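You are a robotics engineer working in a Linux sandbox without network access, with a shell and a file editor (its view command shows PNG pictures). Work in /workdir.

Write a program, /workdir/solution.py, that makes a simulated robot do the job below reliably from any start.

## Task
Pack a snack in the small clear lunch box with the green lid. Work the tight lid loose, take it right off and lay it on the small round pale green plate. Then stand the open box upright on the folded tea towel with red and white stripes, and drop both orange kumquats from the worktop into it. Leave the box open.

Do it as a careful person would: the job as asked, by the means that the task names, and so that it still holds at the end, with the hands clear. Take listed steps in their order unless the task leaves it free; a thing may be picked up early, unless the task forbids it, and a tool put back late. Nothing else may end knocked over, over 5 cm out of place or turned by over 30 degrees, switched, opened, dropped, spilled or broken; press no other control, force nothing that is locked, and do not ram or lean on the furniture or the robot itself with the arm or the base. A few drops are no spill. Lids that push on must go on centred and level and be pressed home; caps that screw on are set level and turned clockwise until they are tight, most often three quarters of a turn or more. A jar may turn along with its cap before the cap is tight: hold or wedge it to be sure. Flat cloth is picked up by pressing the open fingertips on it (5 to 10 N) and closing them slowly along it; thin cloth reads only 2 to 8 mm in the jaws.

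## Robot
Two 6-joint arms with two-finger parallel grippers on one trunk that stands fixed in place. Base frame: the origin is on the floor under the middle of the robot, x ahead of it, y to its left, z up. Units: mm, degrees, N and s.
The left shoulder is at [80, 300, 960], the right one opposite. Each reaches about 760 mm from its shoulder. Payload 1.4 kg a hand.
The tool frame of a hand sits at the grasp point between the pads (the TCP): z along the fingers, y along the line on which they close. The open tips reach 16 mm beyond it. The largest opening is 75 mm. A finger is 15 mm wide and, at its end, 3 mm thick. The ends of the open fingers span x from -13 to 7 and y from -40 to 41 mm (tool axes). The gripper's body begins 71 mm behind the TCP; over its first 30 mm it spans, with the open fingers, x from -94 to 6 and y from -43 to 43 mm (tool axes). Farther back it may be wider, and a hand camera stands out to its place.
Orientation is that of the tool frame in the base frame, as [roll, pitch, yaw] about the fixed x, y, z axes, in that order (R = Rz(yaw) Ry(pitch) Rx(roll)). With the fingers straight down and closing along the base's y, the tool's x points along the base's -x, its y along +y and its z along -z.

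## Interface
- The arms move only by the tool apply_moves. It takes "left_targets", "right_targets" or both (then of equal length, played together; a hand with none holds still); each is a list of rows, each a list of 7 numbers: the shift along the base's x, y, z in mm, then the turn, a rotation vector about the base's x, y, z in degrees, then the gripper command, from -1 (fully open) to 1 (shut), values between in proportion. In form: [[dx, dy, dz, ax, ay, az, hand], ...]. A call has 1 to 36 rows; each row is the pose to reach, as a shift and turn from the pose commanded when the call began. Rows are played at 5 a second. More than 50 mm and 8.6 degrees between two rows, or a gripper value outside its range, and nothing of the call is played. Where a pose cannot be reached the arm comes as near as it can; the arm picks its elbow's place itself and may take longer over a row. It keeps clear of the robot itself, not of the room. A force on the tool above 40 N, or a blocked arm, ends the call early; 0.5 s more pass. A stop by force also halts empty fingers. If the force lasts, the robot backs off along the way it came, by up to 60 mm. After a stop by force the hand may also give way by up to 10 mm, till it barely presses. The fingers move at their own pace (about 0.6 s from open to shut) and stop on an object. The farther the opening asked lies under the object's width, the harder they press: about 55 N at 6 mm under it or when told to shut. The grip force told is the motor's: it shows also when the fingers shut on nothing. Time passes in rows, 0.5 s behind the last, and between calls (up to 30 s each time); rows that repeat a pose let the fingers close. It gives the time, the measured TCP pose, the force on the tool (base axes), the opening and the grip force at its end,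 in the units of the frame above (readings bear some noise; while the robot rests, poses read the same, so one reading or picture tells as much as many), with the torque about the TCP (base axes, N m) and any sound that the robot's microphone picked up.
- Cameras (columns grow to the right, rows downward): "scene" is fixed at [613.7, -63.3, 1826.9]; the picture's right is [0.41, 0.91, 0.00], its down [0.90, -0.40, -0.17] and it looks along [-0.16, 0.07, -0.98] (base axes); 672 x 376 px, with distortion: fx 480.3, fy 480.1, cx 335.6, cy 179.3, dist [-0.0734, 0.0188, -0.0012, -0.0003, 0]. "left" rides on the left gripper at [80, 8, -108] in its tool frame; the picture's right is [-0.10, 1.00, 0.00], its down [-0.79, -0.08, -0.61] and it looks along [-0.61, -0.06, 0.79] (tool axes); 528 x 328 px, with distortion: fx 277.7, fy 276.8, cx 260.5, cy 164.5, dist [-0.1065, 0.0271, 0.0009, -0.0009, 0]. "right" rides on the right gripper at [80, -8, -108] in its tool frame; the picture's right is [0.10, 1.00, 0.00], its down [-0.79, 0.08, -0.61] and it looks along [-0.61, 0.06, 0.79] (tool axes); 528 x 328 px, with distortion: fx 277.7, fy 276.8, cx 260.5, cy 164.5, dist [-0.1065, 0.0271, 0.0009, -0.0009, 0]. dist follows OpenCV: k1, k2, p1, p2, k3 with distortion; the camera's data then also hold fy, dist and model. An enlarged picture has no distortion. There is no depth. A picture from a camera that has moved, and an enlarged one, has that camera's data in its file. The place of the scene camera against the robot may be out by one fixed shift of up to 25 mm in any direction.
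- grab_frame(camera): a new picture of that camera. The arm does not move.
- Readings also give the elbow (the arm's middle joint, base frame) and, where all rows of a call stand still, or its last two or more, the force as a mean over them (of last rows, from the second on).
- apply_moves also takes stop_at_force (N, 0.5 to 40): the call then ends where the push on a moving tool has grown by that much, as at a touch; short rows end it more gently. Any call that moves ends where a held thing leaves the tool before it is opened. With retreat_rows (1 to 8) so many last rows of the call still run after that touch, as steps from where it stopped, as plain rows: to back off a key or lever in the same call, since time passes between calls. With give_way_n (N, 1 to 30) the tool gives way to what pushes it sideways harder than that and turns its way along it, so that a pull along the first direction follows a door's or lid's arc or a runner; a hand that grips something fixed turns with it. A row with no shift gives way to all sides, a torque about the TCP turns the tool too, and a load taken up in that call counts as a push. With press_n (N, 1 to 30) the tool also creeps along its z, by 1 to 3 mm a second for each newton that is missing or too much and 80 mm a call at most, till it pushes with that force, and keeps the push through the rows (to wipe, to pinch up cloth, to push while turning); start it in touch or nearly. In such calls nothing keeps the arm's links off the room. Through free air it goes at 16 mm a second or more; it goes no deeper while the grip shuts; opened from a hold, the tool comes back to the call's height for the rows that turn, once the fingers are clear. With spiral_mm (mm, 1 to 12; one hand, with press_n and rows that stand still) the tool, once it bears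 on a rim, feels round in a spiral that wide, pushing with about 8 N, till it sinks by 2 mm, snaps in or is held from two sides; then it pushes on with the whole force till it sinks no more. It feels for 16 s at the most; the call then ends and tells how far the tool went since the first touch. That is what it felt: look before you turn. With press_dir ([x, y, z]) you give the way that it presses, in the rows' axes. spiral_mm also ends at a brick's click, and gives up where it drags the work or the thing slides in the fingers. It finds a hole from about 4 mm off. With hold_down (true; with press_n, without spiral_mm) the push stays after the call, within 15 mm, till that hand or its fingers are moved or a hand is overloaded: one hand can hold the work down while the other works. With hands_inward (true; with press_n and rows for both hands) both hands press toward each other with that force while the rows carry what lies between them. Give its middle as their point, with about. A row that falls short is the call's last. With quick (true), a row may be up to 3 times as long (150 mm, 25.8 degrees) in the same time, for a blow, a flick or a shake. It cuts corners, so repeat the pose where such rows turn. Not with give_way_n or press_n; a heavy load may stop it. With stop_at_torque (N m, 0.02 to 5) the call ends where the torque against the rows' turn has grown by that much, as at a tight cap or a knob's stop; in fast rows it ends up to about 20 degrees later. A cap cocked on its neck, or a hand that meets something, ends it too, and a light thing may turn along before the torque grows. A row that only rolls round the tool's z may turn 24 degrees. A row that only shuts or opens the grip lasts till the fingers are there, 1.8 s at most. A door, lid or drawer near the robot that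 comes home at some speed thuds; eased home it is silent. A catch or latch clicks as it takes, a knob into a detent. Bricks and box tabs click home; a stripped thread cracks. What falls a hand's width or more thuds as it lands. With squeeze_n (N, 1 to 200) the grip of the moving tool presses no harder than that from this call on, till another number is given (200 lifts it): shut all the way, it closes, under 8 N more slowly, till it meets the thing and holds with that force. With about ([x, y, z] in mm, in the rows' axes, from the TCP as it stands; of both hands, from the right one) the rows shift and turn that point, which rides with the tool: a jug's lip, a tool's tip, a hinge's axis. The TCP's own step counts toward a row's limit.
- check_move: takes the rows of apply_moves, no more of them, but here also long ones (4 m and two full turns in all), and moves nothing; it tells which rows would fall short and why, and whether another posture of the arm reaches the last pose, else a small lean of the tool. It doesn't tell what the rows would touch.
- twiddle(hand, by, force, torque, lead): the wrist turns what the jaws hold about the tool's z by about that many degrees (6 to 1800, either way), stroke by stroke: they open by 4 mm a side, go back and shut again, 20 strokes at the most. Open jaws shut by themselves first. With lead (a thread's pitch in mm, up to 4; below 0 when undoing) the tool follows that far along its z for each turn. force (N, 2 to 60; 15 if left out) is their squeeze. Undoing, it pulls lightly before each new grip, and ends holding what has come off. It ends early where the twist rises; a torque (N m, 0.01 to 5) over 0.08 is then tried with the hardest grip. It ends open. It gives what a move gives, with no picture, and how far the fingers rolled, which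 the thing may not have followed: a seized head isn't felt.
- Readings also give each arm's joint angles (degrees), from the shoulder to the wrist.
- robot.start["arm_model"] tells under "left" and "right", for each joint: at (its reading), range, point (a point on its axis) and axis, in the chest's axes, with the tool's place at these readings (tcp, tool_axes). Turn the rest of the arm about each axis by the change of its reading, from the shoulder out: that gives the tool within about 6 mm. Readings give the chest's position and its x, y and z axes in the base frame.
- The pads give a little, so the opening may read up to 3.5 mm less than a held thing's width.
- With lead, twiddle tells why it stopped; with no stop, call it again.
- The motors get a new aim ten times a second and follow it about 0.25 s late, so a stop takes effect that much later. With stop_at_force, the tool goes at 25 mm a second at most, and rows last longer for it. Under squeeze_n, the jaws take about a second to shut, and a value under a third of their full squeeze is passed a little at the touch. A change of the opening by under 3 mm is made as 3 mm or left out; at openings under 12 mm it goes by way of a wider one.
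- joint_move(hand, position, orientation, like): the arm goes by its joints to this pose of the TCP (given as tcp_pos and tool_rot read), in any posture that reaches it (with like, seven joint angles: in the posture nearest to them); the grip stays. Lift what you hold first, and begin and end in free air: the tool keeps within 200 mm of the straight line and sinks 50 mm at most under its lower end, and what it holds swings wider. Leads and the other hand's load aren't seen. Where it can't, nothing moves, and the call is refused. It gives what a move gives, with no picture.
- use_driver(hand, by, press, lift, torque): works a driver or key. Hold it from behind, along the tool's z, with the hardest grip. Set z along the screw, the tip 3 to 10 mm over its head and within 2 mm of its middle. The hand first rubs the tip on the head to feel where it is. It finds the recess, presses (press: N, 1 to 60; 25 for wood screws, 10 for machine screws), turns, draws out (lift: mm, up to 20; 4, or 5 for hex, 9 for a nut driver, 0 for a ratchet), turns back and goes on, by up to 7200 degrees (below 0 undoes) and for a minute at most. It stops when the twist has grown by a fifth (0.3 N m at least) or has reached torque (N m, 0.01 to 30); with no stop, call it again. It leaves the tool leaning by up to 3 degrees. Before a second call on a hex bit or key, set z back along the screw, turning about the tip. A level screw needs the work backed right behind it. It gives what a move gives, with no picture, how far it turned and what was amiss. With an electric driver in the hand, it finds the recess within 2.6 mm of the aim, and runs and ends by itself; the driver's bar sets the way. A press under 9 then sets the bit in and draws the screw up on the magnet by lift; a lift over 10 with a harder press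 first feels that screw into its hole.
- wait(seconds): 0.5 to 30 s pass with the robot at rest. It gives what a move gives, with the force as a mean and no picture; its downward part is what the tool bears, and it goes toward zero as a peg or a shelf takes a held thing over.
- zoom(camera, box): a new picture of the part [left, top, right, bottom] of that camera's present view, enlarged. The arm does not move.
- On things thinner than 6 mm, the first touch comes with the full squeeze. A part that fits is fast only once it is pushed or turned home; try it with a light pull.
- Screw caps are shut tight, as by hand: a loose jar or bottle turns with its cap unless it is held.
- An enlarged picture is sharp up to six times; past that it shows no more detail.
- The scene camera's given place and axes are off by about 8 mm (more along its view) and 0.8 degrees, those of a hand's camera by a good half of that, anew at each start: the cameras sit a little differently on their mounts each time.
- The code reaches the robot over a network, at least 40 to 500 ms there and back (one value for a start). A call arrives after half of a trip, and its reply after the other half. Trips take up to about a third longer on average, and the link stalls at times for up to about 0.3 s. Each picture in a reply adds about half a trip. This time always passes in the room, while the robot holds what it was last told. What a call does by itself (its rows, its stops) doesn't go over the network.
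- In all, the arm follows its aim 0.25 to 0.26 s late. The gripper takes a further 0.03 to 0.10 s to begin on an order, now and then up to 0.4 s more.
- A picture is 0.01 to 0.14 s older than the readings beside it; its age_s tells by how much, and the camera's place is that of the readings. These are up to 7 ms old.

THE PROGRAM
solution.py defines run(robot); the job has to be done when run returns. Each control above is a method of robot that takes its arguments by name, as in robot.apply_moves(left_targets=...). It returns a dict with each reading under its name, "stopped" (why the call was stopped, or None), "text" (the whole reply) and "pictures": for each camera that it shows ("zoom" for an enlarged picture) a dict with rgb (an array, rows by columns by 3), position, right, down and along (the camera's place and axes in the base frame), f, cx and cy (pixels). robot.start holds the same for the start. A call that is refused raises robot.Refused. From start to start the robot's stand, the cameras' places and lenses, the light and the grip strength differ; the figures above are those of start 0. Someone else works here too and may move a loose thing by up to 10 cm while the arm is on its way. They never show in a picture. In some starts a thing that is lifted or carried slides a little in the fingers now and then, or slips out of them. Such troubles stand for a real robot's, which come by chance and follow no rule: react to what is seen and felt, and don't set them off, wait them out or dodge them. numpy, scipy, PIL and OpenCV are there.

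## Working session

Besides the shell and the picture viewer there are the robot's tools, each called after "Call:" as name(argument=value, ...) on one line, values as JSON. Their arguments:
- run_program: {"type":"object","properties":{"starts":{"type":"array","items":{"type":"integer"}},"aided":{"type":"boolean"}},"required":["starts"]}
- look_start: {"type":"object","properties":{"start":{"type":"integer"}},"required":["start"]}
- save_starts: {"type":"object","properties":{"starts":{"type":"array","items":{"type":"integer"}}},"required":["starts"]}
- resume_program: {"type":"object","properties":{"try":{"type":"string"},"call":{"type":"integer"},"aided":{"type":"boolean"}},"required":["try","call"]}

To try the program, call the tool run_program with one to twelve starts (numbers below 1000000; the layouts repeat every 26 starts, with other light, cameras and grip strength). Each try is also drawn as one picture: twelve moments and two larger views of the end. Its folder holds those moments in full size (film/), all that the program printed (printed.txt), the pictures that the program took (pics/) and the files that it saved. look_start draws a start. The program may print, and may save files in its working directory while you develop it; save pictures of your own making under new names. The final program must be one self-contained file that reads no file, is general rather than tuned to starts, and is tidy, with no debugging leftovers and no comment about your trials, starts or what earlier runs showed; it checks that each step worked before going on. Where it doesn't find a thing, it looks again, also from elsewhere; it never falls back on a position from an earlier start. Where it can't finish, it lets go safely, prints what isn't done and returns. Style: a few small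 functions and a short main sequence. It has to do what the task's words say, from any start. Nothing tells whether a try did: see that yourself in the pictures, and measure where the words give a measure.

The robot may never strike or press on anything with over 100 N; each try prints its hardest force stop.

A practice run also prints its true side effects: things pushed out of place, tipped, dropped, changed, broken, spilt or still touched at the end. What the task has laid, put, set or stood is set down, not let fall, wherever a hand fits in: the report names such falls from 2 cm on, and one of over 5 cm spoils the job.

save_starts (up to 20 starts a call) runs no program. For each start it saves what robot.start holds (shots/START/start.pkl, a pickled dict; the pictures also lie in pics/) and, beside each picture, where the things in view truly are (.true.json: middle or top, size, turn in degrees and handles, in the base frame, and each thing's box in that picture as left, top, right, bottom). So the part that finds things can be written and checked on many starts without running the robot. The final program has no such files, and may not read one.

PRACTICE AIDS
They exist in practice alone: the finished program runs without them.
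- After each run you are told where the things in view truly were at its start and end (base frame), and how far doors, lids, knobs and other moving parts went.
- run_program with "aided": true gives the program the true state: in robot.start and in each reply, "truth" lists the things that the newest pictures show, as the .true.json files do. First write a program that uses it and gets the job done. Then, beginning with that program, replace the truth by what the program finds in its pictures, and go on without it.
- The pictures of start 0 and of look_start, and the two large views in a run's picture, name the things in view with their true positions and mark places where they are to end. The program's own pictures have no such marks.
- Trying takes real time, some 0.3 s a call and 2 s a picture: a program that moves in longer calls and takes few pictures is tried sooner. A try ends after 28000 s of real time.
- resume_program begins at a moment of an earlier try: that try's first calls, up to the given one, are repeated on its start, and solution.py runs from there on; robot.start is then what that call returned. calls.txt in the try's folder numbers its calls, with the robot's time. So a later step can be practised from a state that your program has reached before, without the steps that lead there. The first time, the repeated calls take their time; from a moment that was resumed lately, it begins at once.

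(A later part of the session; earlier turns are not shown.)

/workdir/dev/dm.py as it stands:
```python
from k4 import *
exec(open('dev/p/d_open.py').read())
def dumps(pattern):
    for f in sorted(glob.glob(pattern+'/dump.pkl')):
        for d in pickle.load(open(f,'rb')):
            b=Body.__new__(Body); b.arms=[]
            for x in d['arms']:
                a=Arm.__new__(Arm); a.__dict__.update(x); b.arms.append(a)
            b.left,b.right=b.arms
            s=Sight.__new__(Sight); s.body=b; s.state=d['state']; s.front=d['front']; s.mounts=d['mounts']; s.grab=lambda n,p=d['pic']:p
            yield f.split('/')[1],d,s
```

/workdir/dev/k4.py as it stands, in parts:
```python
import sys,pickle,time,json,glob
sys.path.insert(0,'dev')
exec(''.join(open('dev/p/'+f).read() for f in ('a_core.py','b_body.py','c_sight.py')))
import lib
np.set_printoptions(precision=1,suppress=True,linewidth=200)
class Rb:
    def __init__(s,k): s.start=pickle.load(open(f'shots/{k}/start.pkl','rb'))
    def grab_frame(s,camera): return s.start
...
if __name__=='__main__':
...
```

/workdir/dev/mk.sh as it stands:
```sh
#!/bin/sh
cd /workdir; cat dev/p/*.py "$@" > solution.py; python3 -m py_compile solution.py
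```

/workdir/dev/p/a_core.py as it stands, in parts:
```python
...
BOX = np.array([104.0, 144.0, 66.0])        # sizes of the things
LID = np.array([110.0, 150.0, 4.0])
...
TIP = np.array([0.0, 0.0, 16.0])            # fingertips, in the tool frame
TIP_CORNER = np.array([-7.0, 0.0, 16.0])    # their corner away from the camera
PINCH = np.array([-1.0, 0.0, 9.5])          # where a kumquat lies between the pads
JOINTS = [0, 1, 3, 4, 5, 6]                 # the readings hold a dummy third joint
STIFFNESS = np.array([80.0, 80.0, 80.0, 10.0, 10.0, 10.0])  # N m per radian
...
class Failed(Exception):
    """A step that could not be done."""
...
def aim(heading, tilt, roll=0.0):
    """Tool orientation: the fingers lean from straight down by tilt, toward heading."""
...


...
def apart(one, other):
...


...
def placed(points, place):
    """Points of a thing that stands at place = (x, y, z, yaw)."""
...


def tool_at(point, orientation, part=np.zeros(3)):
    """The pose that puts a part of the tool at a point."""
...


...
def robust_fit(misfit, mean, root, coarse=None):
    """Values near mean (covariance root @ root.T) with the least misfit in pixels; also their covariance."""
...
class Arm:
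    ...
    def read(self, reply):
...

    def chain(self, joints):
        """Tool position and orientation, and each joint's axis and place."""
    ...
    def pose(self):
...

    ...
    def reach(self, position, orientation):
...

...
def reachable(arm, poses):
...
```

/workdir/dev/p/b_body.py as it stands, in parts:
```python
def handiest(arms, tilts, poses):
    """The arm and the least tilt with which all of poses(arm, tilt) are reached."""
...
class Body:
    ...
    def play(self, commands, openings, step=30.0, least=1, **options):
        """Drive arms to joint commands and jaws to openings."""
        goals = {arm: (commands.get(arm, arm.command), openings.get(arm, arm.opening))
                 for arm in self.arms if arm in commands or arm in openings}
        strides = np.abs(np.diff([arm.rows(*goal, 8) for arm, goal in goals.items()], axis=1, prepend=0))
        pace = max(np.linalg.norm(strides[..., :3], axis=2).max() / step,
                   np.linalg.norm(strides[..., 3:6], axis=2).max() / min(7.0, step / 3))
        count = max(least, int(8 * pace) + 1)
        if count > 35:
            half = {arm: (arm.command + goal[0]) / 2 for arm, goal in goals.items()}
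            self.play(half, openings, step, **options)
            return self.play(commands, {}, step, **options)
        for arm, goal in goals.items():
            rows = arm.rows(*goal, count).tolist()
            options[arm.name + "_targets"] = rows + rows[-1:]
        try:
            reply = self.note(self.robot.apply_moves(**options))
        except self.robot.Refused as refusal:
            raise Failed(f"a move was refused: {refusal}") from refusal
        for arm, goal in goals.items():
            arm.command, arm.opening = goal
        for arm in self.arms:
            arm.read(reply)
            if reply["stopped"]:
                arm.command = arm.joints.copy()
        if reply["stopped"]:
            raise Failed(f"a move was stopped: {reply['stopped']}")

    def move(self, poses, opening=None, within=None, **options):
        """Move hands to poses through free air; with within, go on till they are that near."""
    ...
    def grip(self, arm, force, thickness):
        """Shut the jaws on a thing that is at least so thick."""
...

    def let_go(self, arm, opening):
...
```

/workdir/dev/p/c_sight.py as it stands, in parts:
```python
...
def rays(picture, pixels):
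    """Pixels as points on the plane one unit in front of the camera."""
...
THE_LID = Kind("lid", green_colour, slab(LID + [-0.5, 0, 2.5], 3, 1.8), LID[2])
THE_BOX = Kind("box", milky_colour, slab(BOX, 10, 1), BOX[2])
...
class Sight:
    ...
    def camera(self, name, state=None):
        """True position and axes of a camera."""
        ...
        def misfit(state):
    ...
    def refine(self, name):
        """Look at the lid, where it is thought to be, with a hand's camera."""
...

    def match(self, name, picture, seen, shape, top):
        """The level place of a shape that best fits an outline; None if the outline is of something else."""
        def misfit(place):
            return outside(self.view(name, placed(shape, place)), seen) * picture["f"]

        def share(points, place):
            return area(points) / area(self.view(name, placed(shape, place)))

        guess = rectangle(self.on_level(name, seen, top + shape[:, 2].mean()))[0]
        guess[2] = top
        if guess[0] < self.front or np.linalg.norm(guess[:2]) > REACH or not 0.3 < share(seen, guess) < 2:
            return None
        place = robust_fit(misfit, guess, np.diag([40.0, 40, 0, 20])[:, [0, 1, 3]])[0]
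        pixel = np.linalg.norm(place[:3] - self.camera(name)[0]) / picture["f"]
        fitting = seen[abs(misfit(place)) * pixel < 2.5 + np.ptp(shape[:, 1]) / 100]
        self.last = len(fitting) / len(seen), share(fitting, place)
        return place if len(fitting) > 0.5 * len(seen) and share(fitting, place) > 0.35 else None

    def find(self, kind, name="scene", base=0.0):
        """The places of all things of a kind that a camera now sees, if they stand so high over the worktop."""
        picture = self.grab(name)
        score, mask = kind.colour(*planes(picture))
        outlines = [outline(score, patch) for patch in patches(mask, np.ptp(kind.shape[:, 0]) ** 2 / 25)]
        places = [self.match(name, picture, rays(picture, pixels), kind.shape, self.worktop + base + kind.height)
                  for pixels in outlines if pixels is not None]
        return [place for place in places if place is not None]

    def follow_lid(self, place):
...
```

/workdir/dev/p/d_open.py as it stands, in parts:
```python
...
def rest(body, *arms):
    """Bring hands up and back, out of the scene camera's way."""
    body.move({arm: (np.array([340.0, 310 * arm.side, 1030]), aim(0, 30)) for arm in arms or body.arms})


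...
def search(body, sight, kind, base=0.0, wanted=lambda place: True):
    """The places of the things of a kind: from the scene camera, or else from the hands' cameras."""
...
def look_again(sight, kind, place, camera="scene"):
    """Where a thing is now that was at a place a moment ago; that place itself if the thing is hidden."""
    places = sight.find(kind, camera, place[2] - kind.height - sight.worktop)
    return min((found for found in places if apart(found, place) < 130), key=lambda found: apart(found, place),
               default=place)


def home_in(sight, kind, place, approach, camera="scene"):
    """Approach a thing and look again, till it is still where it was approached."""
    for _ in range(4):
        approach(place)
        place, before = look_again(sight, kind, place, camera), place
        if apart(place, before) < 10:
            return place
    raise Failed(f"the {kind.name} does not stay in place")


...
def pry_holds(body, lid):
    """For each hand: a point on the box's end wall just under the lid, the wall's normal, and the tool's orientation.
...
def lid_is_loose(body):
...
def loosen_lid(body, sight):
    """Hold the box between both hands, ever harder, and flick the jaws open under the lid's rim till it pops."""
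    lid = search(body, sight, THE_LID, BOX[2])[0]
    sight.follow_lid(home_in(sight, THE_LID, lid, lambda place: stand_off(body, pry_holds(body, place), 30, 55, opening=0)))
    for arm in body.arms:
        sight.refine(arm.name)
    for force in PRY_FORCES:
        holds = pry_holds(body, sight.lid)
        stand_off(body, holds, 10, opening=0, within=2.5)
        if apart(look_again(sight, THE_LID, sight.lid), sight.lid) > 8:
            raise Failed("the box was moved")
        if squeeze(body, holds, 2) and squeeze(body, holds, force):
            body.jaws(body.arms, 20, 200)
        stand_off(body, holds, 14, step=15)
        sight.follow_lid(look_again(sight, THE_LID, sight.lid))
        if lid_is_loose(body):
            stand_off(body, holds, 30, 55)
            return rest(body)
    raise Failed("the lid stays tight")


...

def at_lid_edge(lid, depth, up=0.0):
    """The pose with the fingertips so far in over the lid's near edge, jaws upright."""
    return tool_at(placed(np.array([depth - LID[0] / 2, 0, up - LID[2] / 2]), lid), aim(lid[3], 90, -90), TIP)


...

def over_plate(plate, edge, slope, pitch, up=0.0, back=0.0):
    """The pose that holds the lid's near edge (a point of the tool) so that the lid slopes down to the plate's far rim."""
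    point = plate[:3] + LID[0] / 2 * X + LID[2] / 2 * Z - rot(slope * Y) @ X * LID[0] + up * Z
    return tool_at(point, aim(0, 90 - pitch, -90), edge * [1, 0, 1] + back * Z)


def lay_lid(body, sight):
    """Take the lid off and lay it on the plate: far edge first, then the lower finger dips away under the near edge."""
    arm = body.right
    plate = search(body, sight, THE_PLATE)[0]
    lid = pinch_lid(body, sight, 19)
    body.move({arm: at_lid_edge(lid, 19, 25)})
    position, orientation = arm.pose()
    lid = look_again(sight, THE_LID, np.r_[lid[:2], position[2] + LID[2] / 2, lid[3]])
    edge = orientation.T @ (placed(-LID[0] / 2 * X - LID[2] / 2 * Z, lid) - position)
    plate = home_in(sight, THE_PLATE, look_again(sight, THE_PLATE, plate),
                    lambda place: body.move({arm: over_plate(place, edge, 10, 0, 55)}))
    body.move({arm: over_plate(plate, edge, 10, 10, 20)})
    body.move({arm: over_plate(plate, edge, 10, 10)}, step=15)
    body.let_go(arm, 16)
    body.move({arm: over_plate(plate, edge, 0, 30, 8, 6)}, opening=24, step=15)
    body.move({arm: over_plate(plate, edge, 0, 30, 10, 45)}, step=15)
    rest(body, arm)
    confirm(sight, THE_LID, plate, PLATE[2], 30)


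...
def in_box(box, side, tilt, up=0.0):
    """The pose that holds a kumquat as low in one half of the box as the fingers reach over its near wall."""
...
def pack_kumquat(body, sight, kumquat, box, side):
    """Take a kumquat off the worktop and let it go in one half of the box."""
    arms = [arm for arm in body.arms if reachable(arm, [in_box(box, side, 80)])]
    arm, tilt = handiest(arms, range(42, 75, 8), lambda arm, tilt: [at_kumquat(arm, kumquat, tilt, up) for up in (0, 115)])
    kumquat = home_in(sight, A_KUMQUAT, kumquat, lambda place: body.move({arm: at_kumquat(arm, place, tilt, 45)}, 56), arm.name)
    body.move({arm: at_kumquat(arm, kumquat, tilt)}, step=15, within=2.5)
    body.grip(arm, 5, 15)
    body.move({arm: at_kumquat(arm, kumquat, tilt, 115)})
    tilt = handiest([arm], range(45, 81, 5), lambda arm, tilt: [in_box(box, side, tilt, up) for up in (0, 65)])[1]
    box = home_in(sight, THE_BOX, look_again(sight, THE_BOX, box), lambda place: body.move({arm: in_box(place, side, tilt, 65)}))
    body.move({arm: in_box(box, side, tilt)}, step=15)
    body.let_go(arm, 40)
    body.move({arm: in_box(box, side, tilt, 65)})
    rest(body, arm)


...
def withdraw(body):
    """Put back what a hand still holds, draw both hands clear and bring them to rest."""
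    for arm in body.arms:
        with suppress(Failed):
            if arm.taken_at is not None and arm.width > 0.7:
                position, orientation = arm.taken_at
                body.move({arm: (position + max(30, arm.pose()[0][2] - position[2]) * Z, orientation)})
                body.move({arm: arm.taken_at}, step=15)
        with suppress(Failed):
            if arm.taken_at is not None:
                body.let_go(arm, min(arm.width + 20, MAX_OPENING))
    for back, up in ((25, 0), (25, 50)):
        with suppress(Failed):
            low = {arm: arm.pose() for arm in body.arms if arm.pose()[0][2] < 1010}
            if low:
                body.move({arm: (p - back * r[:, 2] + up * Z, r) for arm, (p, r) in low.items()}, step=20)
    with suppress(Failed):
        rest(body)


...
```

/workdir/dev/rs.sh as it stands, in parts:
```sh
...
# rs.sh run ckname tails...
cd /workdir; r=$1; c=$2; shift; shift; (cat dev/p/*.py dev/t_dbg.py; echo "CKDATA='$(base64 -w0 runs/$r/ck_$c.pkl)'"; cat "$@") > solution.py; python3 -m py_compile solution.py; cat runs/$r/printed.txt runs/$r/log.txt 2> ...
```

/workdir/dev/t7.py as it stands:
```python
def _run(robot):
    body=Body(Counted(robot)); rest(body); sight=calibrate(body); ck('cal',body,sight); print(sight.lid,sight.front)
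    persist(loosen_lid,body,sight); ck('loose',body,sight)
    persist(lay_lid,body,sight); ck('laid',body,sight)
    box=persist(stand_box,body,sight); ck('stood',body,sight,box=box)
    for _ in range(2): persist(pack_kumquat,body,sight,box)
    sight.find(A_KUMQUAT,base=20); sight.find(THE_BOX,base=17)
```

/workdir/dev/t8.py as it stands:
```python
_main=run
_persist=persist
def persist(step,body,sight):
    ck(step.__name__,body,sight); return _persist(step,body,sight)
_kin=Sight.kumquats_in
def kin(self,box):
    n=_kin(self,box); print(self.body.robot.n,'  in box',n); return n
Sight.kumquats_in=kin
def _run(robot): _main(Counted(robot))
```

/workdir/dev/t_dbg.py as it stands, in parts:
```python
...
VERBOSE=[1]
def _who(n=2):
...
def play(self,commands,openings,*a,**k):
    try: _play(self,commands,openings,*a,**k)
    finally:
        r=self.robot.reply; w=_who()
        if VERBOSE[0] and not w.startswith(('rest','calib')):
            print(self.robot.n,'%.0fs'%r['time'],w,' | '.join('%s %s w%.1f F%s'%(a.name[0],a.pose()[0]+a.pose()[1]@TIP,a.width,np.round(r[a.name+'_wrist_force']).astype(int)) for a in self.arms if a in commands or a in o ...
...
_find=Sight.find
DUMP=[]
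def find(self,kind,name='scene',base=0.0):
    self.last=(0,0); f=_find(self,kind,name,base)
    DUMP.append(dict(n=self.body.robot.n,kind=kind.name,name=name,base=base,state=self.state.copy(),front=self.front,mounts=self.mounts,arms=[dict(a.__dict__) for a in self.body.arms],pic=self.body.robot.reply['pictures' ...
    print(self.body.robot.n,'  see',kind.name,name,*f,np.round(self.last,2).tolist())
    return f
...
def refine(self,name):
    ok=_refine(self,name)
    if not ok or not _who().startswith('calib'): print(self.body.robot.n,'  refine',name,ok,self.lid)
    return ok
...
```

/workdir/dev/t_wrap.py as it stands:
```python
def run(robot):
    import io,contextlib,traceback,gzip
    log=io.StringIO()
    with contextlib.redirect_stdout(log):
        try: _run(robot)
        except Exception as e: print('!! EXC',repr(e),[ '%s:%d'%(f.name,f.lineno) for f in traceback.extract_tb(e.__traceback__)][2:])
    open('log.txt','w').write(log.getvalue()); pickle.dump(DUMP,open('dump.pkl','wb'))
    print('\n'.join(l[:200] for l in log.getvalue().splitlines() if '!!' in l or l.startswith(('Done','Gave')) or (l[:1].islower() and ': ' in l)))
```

View /workdir/dev/v.png

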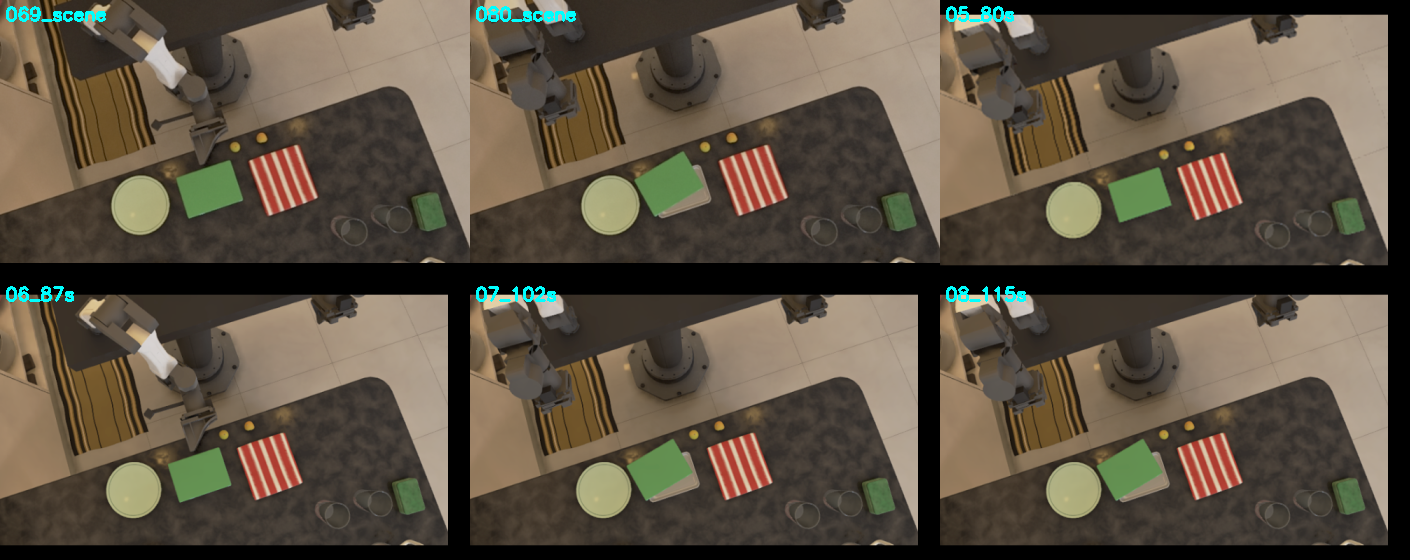

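```bash
cd /workdir; cat > dev/k22.py <<'E'
from dm import *
for run,d,s in dumps('runs/033_start26'):
    if d['n']==60: break
arm=s.body.right; lid=s.lid
q0=arm.reach(*at_lid_edge(lid,-60,4)); q1=arm.reach(np.array([340.0,-310,1030]),aim(0,30))
print(q0,q1,arm.limits.T)
for q in np.linspace(q0,q1,13):
    p,r=arm.chain(q+arm.offsets)[:2]; print(np.round(p+r@TIP),np.round(r[:,2],2))
E
python3 dev/k22.py
```

```text
[ 40.9  35.5 137.3 -84.9 131.6 -93.8] [ -1.6 -15.  108.1  54.8  88.7  -5.9] [[-148.  -88.    2.  -88.    2. -118.]
 [ 173.  118.  175.   88.  178.  118.]]
[ 497. -133.  940.] [ 1. -0.  0.]
[ 518. -143.  940.] [ 1.  -0.  -0.1]
[ 534. -157.  941.] [ 1.  -0.  -0.1]
[ 544. -174.  942.] [ 1.  -0.  -0.2]
[ 549. -193.  945.] [ 0.9 -0.1 -0.3]
[ 546. -214.  948.] [ 0.9 -0.1 -0.4]
[ 537. -235.  953.] [ 0.9 -0.1 -0.5]
[ 521. -255.  959.] [ 0.8 -0.1 -0.6]
[ 497. -274.  967.] [ 0.8 -0.1 -0.6]
[ 468. -290.  976.] [ 0.7 -0.1 -0.7]
[ 432. -301.  988.] [ 0.7 -0.1 -0.8]
[ 392. -308. 1001.] [ 0.6 -0.  -0.8]
[ 348. -310. 1016.] [ 0.5 -0.  -0.9]
```

```bash
cd /workdir; sed -n '/CK fill_box/,$p' runs/033_start29/log.txt | cut -c1-150 | head -60; echo; sed -n '/^3[0-9] /,/^56 /p' runs/033_start30/log.txt | cut -c1-170 | head -34
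```

```text
CK fill_box call 91
92   see box scene [664.2  79.9 950.9   0.1] [1.0, 1.02]
93   in box 0
94   see kumquat scene [534.6  57.7 893.9 -75.3] [535.6 -21.9 893.9 -53.5] [1.0, 0.83]
95 149s home_in:585<pack_kumquat:759 l [536.8  56.4 920.5] w56.4 F[-4  3  0]
96   see kumquat left [537.7  57.4 893.9  64.1] [540.3 -26.5 893.9  78.2] [0.9, 0.86]
97 151s pack_kumquat:760<fill_box:782 l [541.7  56.5 875.1] w56.4 F[0 0 1]
98 154s grip:262<pack_kumquat:761 l [542.   56.3 873.7] w26.2 F[-2  0  1]
99 156s pack_kumquat:762<fill_box:782 l [540.6  57.8 985.6] w26.2 F[ 0  1 -2]
100   see box scene [667.   78.4 950.9   4.7] [0.53, 0.65]
fill_box: the left hand cannot reach [681.  98. 990.]
101 158s withdraw:794<persist:815 l [540.5  55.7 987.4] w26.2 F[ 5 -4  2]
102 160s withdraw:795<persist:815 l [542.6  55.6 873.6] w26.1 F[0 0 2]
103 162s let_go:269<withdraw:798 l [542.6  55.2 872.5] w46.0 F[-3  1  1]
104 163s withdraw:803<persist:815 l [529.1  61.1 892.6] w46.0 F[ 4 -2 -1]
105 165s withdraw:803<persist:815 l [511.5  65.1 961.1] w46.0 F[ 1  0 -1]
107   see box scene [664.1  79.9 950.9   0.1] [1.0, 1.01]
108   in box 0
109   see kumquat scene [534.2  56.4 893.9 -77.6] [535.9 -22.2 893.9 -58.1] [1.0, 0.83]
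110 173s home_in:585<pack_kumquat:759 l [538.1  55.5 921.3] w55.9 F[-2  1  0]
111   see kumquat left [536.1  56.6 893.9  67.3] [539.1 -25.3 893.9  28.3] [0.85, 0.84]
112 175s pack_kumquat:760<fill_box:782 l [537.8  56.4 872. ] w55.9 F[0 0 3]
113 176s pack_kumquat:760<fill_box:782 l [538.9  54.5 872.6] w55.9 F[ 2 -2  0]
114 177s pack_kumquat:760<fill_box:782 l [537.9  57.3 872.1] w55.9 F[ 4 -2  0]
115 178s pack_kumquat:760<fill_box:782 l [540.5  54.5 877.2] w55.9 F[ 0 -1 -2]
116 181s grip:262<pack_kumquat:761 l [541.   52.6 879.9] w25.3 F[ 2 -2  0]
117 183s pack_kumquat:762<fill_box:782 l [540.   56.1 990.5] w25.3 F[ 0  0 -2]
118   see box scene [664.1  79.6 950.9   1.3] [0.67, 0.68]
119 186s home_in:585<pack_kumquat:764 l [691.7 103.1 983. ] w25.3 F[-3  1 -1]
120   see box scene [684.6  60.  950.9 -87.7] [0.61, 0.46]
fill_box: the left hand cannot reach [703.  45. 990.]
121 188s withdraw:794<persist:815 l [540.4  53.3 976.4] w25.3 F[ 8 -4  2]
122 191s withdraw:795<persist:815 l [541.9  51.3 878.5] w25.3 F[1 0 2]
123 192s let_go:269<withdraw:798 l [540.4  51.5 875.9] w44.9 F[0 0 2]
124 194s withdraw:803<persist:815 l [525.6  56.5 894.6] w44.9 F[ 4 -2  0]
125 195s withdraw:803<persist:815 l [514.   58.2 972.3] w44.9 F[ 0  0 -2]
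127   see box scene [664.2  79.9 950.9   0.1] [1.0, 1.01]
128   in box 0
129   see kumquat scene [534.7  53.7 893.9 -81.1] [536.1 -22.3 893.9 -63.4] [1.0, 0.83]
130 203s home_in:585<pack_kumquat:759 l [535.8  53.  917.8] w56.1 F[-5  3 -1]
131   see kumquat left [537.3  53.2 893.9  53.6] [539.3 -25.6 893.9  61.1] [0.9, 0.85]
132 205s pack_kumquat:760<fill_box:782 l [541.   55.4 875.2] w56.1 F[-1  0  2]
133 206s pack_kumquat:760<fill_box:782 l [539.8  53.3 871.9] w56.1 F[-3  2 -2]
134 207s pack_kumquat:760<fill_box:782 l [541.4  50.5 873.9] w56.1 F[ 0  0 -1]
135 211s grip:262<pack_kumquat:761 l [541.5  50.4 874.8] w25.8 F[0 1 0]
136 213s pack_kumquat:762<fill_box:782 l [541.4  52.7 987.5] w25.8 F[-1  2 -4]
137   see box scene [665.1  78.6 950.9   2.7] [0.65, 0.68]
138 215s home_in:585<pack_kumquat:764 l [692.4  99.  983.9] w25.8 F[ 5 -3  2]
139   see box scene [0.46, 0.42]
140 217s pack_kumquat:765<fill_box:782 l [692.1  98.5 914.3] w25.6 F[ 9 -4  1]
141 219s let_go:269<pack_kumquat:766 l [691.8  98.7 914.4] w39.8 F[ 3 -1 -1]
142 220s pack_kumquat:767<fill_box:782 l [693.9  97.7 986. ] w39.8 F[-1  0  2]
144   see box scene [664.2  79.9 950.9   0.1] [1.0, 1.02]
145   in box 1
146   see kumquat scene [707.4  97.  893.9 -66.7] [535.7 -22.1 893.9 -61.7] [1.0, 0.83]
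147 230s home_in:585<pack_kumquat:759 l [548.5 -28.4 919.1] w55.6 F[0 0 1]
148   see kumquat left [539.8 -24.1 893.9  69.6] [0.92, 0.93]
149 232s pack_kumquat:760<fill_box:782 l [544.4 -25.9 876.7] w55.6 F[ 1 -1  2]
150 235s grip:262<pack_kumquat:761 l [544.4 -25.9 876.7] w25.3 F[-1  1  1]
151 236s pack_kumquat:762<fill_box:782 l [541.1 -25.7 983.5] w25.3 F[-6  5 -3]

30 58s squeeze:620<loosen_lid:640 l [594.5  40.3 917.8] w0.0 F[-4  4  2] | r [ 593.9 -103.8  919.7] w0.0 F[-3 -3  2]
31 60s squeeze:620<loosen_lid:640 l [593.2  36.8 918.4] w0.0 F[-2  8  0] | r [ 593.6 -101.3  920.1] w0.0 F[-3 -8  1]
   !! 32 ['heard: pop'] None 61.1 loosen_lid:641<free_lid:675
32 61s loosen_lid:641<free_lid:675 l [596.5  37.1 923.8] w19.7 F[-1  7  2] | r [ 595.4 -102.5  921.8] w19.9 F[-2 -8  2]
33 63s stand_off:613<loosen_lid:642 l [596.2  58.8 912.4] w20.1 F[ 4 -2 -2] | r [ 596.6 -123.1  915.2] w20.1 F[ 2  0 -1]
34   see lid scene [611.3 -32.1 937.2  -1.7] [1.0, 1.01]
35 65s stand_off:613<loosen_lid:645 l [576.1  74.4 976.4] w20.1 F[ 3 -1 -1] | r [ 574.3 -136.9  974.6] w20.1 F[ 4  2 -1]
37   see lid scene [611.2 -32.2 937.2  -1.7] [1.0, 1.01]
38 76s home_in:585<pinch_lid:661 r [486.  -28.8 992.5] w24.0 F[1 0 2]
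39   see lid scene [611.3 -32.2 937.2  -1.7] [1.0, 1.01]
40   refine right True [610.7 -31.8 936.8  -2.2]
41 79s pinch_lid:663<free_lid:676 r [542.5 -28.  935.8] w24.0 F[-3 -3  2]
42 80s pinch_lid:663<free_lid:676 r [544.2 -28.2 933.7] w24.0 F[-2 -1  3]
43 81s pinch_lid:663<free_lid:676 r [544.3 -30.5 934.2] w24.0 F[ 0  1 -2]
44 82s pinch_lid:663<free_lid:676 r [544.6 -27.6 935.5] w24.0 F[ 1  2 -2]
45 84s pinch_lid:663<free_lid:676 r [543.4 -29.5 933.7] w24.0 F[ 3  3 -3]
46   see lid scene [611.4 -32.6 936.8  -1.7] [1.0, 1.01]
47 86s pinch_lid:666<free_lid:676 r [563.  -31.3 933.7] w24.0 F[-4 -3  2]
   !! 48 ['heard: snap'] None 88.8 grip:262<pinch_lid:667
48 89s grip:262<pinch_lid:667 r [564.2 -30.1 936.6] w3.1 F[-2 -2  2]
49 90s free_lid:678<persist:812 r [563.9 -30.8 941.7] w3.1 F[ 4  4 -6]
50 92s free_lid:678<persist:812 r [538.  -28.5 947.1] w3.1 F[ 3  3 -2]
51 93s free_lid:678<persist:812 r [536.5 -29.9 936.3] w3.1 F[ 0 -1  2]
52 95s let_go:269<free_lid:679 r [536.5 -29.9 936.3] w20.1 F[0 0 2]
53 97s free_lid:680<persist:812 r [496.6 -26.9 945.9] w20.1 F[ 2  3 -2]
free_lid: the lid did not come free
56   see lid scene [585.7 -34.8 936.8  -2.1] [1.0, 1.0]
```

```bash
cd /workdir; cat > dev/k23.py <<'E'
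from dm import *
for run,d,s in dumps('runs/033_start26'):
    if d['n']==60: break
arm=s.body.right; body=s.body
for a in body.arms: a.offsets=np.zeros(6)
def ale(lid,depth,up,swing,tilt=90): return tool_at(placed(np.array([depth - LID[0] / 2, 0, up - LID[2] / 2]), lid), aim(lid[3]+swing, tilt, -90), TIP)
for yaw in (0,12,-12):
  print('yaw',yaw)
  for x in (540,560,590,620,660,720):
    o=[]
    for y in (-230,-180,-130,-80,-30,20,70):
        lid=np.array([x,y,940.,yaw]); r='--'
        for sw in (0,-6,6,-12,12,-18,18,-24,24):
            if reachable(arm,[ale(lid,d,u,sw) for d,u in ((-70,60),(-40,0),(19,0),(19,25))]): r=sw;break
        pr=all(reachable(a,[tool_at(p+o_*n+u*(Z-.4*X),R,TIP_CORNER) for o_,u in((30,55),(14,0),(0,0))]) for a,(p,n,R) in pry_holds(body,lid).items())
        o.append('%4s%s'%(r,'P' if pr else ' '))
    print(x,*o)
E
python3 dev/k23.py
```

```text
yaw 0
540   --   -24P  -12P    0P    0P    0P    0P
560   --   -18P   -6P    0P    0P    0P    0P
590  -18P  -12P    0P    0P    0P    0P    0P
620   -6P    0P    0P    0P    0P    0P    0P
660    0P    0P    0P    0P    0P    0P    0P
720    0     0P    0P    0P    0P    0P    0P
yaw 12
540   --    --   -24   -12P    0P    0P    0P
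560   --    --   -24P  -12P    0P    0P    0P
590   --   -24   -12P    0P    0P    0P    0P
620  -24   -12     0P    0P    0P    0P    0P
660    0     0     0P    0P    0P    0P    0P
720    0     0     0P    0P    0P    0P    0P
yaw -12
540  -18P   -6P    0P    0P    0P    0P    0P
560  -12P    0P    0P    0P    0P    0P    0P
590    0P    0P    0P    0P    0P    0P    0P
620    0P    0P    0P    0P    0P    0P    0P
660    0P    0P    0P    0P    0P    0P    0P
720    0     0     0P    0P    0P    6P   18P
```

```bash
cd /workdir; python3 - <<'E'
def sub(f,a,b):
    s=open(f).read(); assert s.count(a)==1,(f,a,s.count(a)); open(f,'w').write(s.replace(a,b))
D='dev/p/d_open.py'
sub(D,'''    """Bring hands up and back, out of the scene camera's way."""
    body.move({arm: (np.array([340.0, 310 * arm.side, 1030]), aim(0, 30)) for arm in arms or body.arms})
''','''    """Bring hands straight up and then back, out of the scene camera's way."""
    arms = arms or body.arms
    low = {arm: arm.pose() for arm in arms if arm.pose()[0][2] < REST[2] - 50}
    with suppress(Failed):
        body.move({arm: (np.r_[position[:2], REST[2] - 30], turn) for arm, (position, turn) in low.items()})
    body.move({arm: (REST * [1, arm.side, 1], aim(0, 30)) for arm in arms})
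''')
sub('dev/p/a_core.py','''JOINTS = ''','''REST = np.array([340.0, 310.0, 1030.0])     # where the left hand waits; the right one opposite
JOINTS = ''')
sub('dev/p/b_body.py','''        strides = np.abs(''','''        if not goals:
            return
        strides = np.abs(''')
sub(D,'''    for back, up in ((25, 0), (25, 50)):
        with suppress(Failed):
            low = {arm: arm.pose() for arm in body.arms if arm.pose()[0][2] < 1010}
            if low:
                body.move({arm: (p - back * r[:, 2] + up * Z, r) for arm, (p, r) in low.items()}, step=20)
''','''    for _ in range(2):
        with suppress(Failed):
            low = {arm: arm.pose() for arm in body.arms if arm.pose()[0][2] < REST[2] - 30}
            body.move({arm: (position - 20 * turn[:, 2], turn) for arm, (position, turn) in low.items()}, step=15)
''')
s=open(D).read()
a=s.index('def at_lid_edge('); b=s.index('def over_plate(')
s=s[:a]+'''def at_edge(edge, depth, up=0.0):
    """The pose with the fingertips so far in over an edge, jaws upright."""
    return tool_at(placed(np.array([depth, 0, up]), edge), aim(edge[3], 90, -90), TIP)


def near_edge(arm, lid):
    """The middle of the lid's near edge, with the heading nearest to square in which the hand can work there."""
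    def edge(swing):
        return np.r_[placed(-LID[0] / 2 * X - LID[2] / 2 * Z, lid), lid[3] + swing]

    return edge(handiest([arm], sorted(range(-30, 31, 6), key=abs), lambda arm, swing: [
        at_edge(edge(swing), depth, up) for depth, up in ((-70, 60), (-40, 0), (19, 0))])[1])


def pinch_lid(body, sight, depth):
    """Grip the lid, which lies on the box, so far in from its near edge; gives that edge.

    The jaws are held a little high: the lower finger is to touch first, or the lid would snap shut again.
    """
    arm = body.right
    lid = search(body, sight, THE_LID, BOX[2])[0]
    sight.follow_lid(home_in(sight, THE_LID, lid, lambda place: body.move({arm: at_edge(near_edge(arm, place), -70, 60)}, 30)))
    sight.refine(arm.name)
    edge = near_edge(arm, sight.lid)
    body.move({arm: at_edge(edge, -12, 3)}, within=2)
    check_unmoved(sight, THE_LID, sight.lid, 8)
    body.move({arm: at_edge(edge, depth, 3)}, step=12)
    body.grip(arm, 25, 1)
    if not lid_is_loose(body):
        raise Failed("the lid snapped shut again")
    return edge


def free_lid(body, sight):
    """Loosen the lid, lift it by its narrow rim and set it down overhanging the box, where a deep grip can take it."""
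    arm = body.right
    if not lid_is_loose(body):
        loosen_lid(body, sight)
    edge = pinch_lid(body, sight, 7)
    for depth, up in ((7, 14), (-18, 14), (-18, 2)):
        body.move({arm: at_edge(edge, depth, up)}, step=15)
    body.let_go(arm, 20)
    body.move({arm: at_edge(edge, -40, 3)}, step=15)
    body.move({arm: at_edge(edge, -70, 60)})
    if not lid_is_loose(body) or apart(search(body, sight, THE_LID, BOX[2])[0], sight.lid) < 11:
        raise Failed("the lid did not come free")


'''+s[b:]
open(D,'w').write(s)
sub(D,'''    lid = pinch_lid(body, sight, 19)
    body.move({arm: at_lid_edge(lid, 19, 25)})
    position, orientation = arm.pose()
    lid = look_again(sight, THE_LID, np.r_[lid[:2], position[2] + LID[2] / 2, lid[3]])
    edge = orientation.T @ (placed(-LID[0] / 2 * X - LID[2] / 2 * Z, lid) - position)
''','''    body.move({arm: at_edge(pinch_lid(body, sight, 19), 19, 25)})
    position, orientation = arm.pose()
    lid = look_again(sight, THE_LID, np.r_[sight.lid[:2], position[2] + LID[2] / 2, sight.lid[3]])
    edge = orientation.T @ (lid[:3] - position) - LID[0] / 2 * Z
''')
sub(D,'''        if apart(look_again(sight, THE_LID, sight.lid), sight.lid) > 8:
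            raise Failed("the box was moved")
''','''        check_unmoved(sight, THE_LID, sight.lid, 8)
''')
sub(D,'''def home_in(''','''def check_unmoved(sight, kind, place, within):
    if apart(look_again(sight, kind, place), place) > within:
        raise Failed(f"the {kind.name} was moved")


def home_in(''')
sub(D,'''    box = home_in(sight, THE_BOX, look_again(sight, THE_BOX, box), lambda place: body.move({arm: in_box(place, side, tilt, 65)}))
''','''    check_unmoved(sight, THE_BOX, box, 20)
    body.move({arm: in_box(box, side, tilt, 65)})
''')
sub(D,'''sight.find(kind, camera, place[2] - kind.height - sight.worktop)''','''sight.find(kind, camera, place[2] - kind.height - sight.worktop, place)''')
C='dev/p/c_sight.py'
sub(C,'''    def match(self, name, picture, seen, shape, top):''','''    def match(self, name, picture, seen, shape, top, former):''')
sub(C,'''        place = robust_fit(misfit, guess, np.diag([40.0, 40, 0, 20])[:, [0, 1, 3]])[0]
        pixel = np.linalg.norm(place[:3] - self.camera(name)[0]) / picture["f"]
        fitting = seen[abs(misfit(place)) * pixel < 2.5 + np.ptp(shape[:, 1]) / 100]
''','''        slack = (2.5 + np.ptp(shape[:, 1]) / 100) * picture["f"] / np.linalg.norm(guess[:3] - self.camera(name)[0])
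        fits = [robust_fit(misfit, start, np.diag([40.0, 40, 0, 20])[:, [0, 1, 3]])[0]
                for start in (former, guess) if start is not None and apart(start, guess) < np.ptp(shape[:, 1]) / 2]
        place = max(fits, key=lambda fit: np.sum(abs(misfit(fit)) < slack))
        fitting = seen[abs(misfit(place)) < slack]
''')
sub(C,'''    def find(self, kind, name="scene", base=0.0):''','''    def find(self, kind, name="scene", base=0.0, former=None):''')
sub(C,'''        places = [self.match(name, picture, rays(picture, pixels), kind.shape, self.worktop + base + kind.height)
''','''        top = self.worktop + base + kind.height
        places = [self.match(name, picture, rays(picture, pixels), kind.shape, top, former)
''')
sub('dev/t_dbg.py','''def find(self,kind,name='scene',base=0.0):
    self.last=(0,0); f=_find(self,kind,name,base)''','''def find(self,kind,name='scene',base=0.0,former=None):
    self.last=(0,0); f=_find(self,kind,name,base,former)''')
sub('dev/t_dbg.py',"base=base,state","base=base,former=former,state")
sub('dev/t_dbg.py',"if not ok or not _who().startswith('calib'):","if not ok or not _who().startswith(('calib','learn')):")
sub('dev/t_dbg.py',"if VERBOSE[0] and not w.startswith(('rest','calib')):","if VERBOSE[0] and (commands or openings) and not w.startswith(('rest','calib','learn')):")
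sub('dev/t_dbg.py',"r=self.robot.reply; w=_who()","r=getattr(self.robot,'reply',None); w=_who()")
E
cat > dev/k24.py <<'E'
from dm import *
for run,d,s in dumps('runs/033_start29'):
    if d['kind']=='box' and d['n']>=100:
        print(d['n'],d['found'],s.find(THE_BOX,'scene',17,np.array([664.2,79.9,s.worktop+83,0.1])),s.last)
E
python3 dev/k24.py; dev/mk.sh dev/t_dbg.py dev/t8.py dev/t_wrap.py
```

```text
100 [array([667. ,  78.4, 950.9,   4.7])] [array([663.6,  80.2, 950.9,   0.1])] (0.6533333333333333, 0.6373689671865146)
107 [array([664.1,  79.9, 950.9,   0.1])] [array([664.1,  79.9, 950.9,   0.1])] (1.0, 1.013793733147328)
118 [array([664.1,  79.6, 950.9,   1.3])] [array([663.6,  80.3, 950.9,   0.3])] (0.6710526315789473, 0.6768976729815263)
120 [array([684.6,  60. , 950.9, -87.7])] [array([664.7,  80. , 950.9,  -0.1])] (0.6767676767676768, 0.5417149221324825)
127 [array([664.2,  79.9, 950.9,   0.1])] [array([664.2,  79.9, 950.9,   0.1])] (1.0, 1.0137739925383507)
137 [array([665.1,  78.6, 950.9,   2.7])] [array([663.5,  80.1, 950.9,   0.3])] (0.6753246753246753, 0.7069659188496339)
139 [] [array([664.3,  80. , 950.9,  -0.1])] (0.6770833333333334, 0.49762958439579)
144 [array([664.2,  79.9, 950.9,   0.1])] [array([664.2,  79.9, 950.9,   0.1])] (1.0, 1.016725823734161)
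152 [array([664.2,  80.2, 950.9,   0.1])] [array([664.2,  80.2, 950.9,   0.1])] (0.8875, 0.9402969568803163)
154 [] [] (0.5844155844155844, 0.2322949746326067)
159 [array([664.2,  79.9, 950.9,   0.1])] [array([664.2,  79.9, 950.9,   0.1])] (1.0, 1.0137949389717504)
```

```bash
cd /workdir; python3 - <<'E'
def sub(f,a,b):
    s=open(f).read(); assert s.count(a)==1,(f,a,s.count(a)); open(f,'w').write(s.replace(a,b))
sub('dev/p/d_open.py','''    check_unmoved(sight, THE_BOX, box, 20)
    body.move({arm: in_box(box, side, tilt, 65)})
''','''    body.move({arm: in_box(box, side, tilt, 65)})
    check_unmoved(sight, THE_BOX, box, 12)
''')
E
dev/mk.sh dev/t_dbg.py dev/t8.py dev/t_wrap.py
```

```text
(no output)
```

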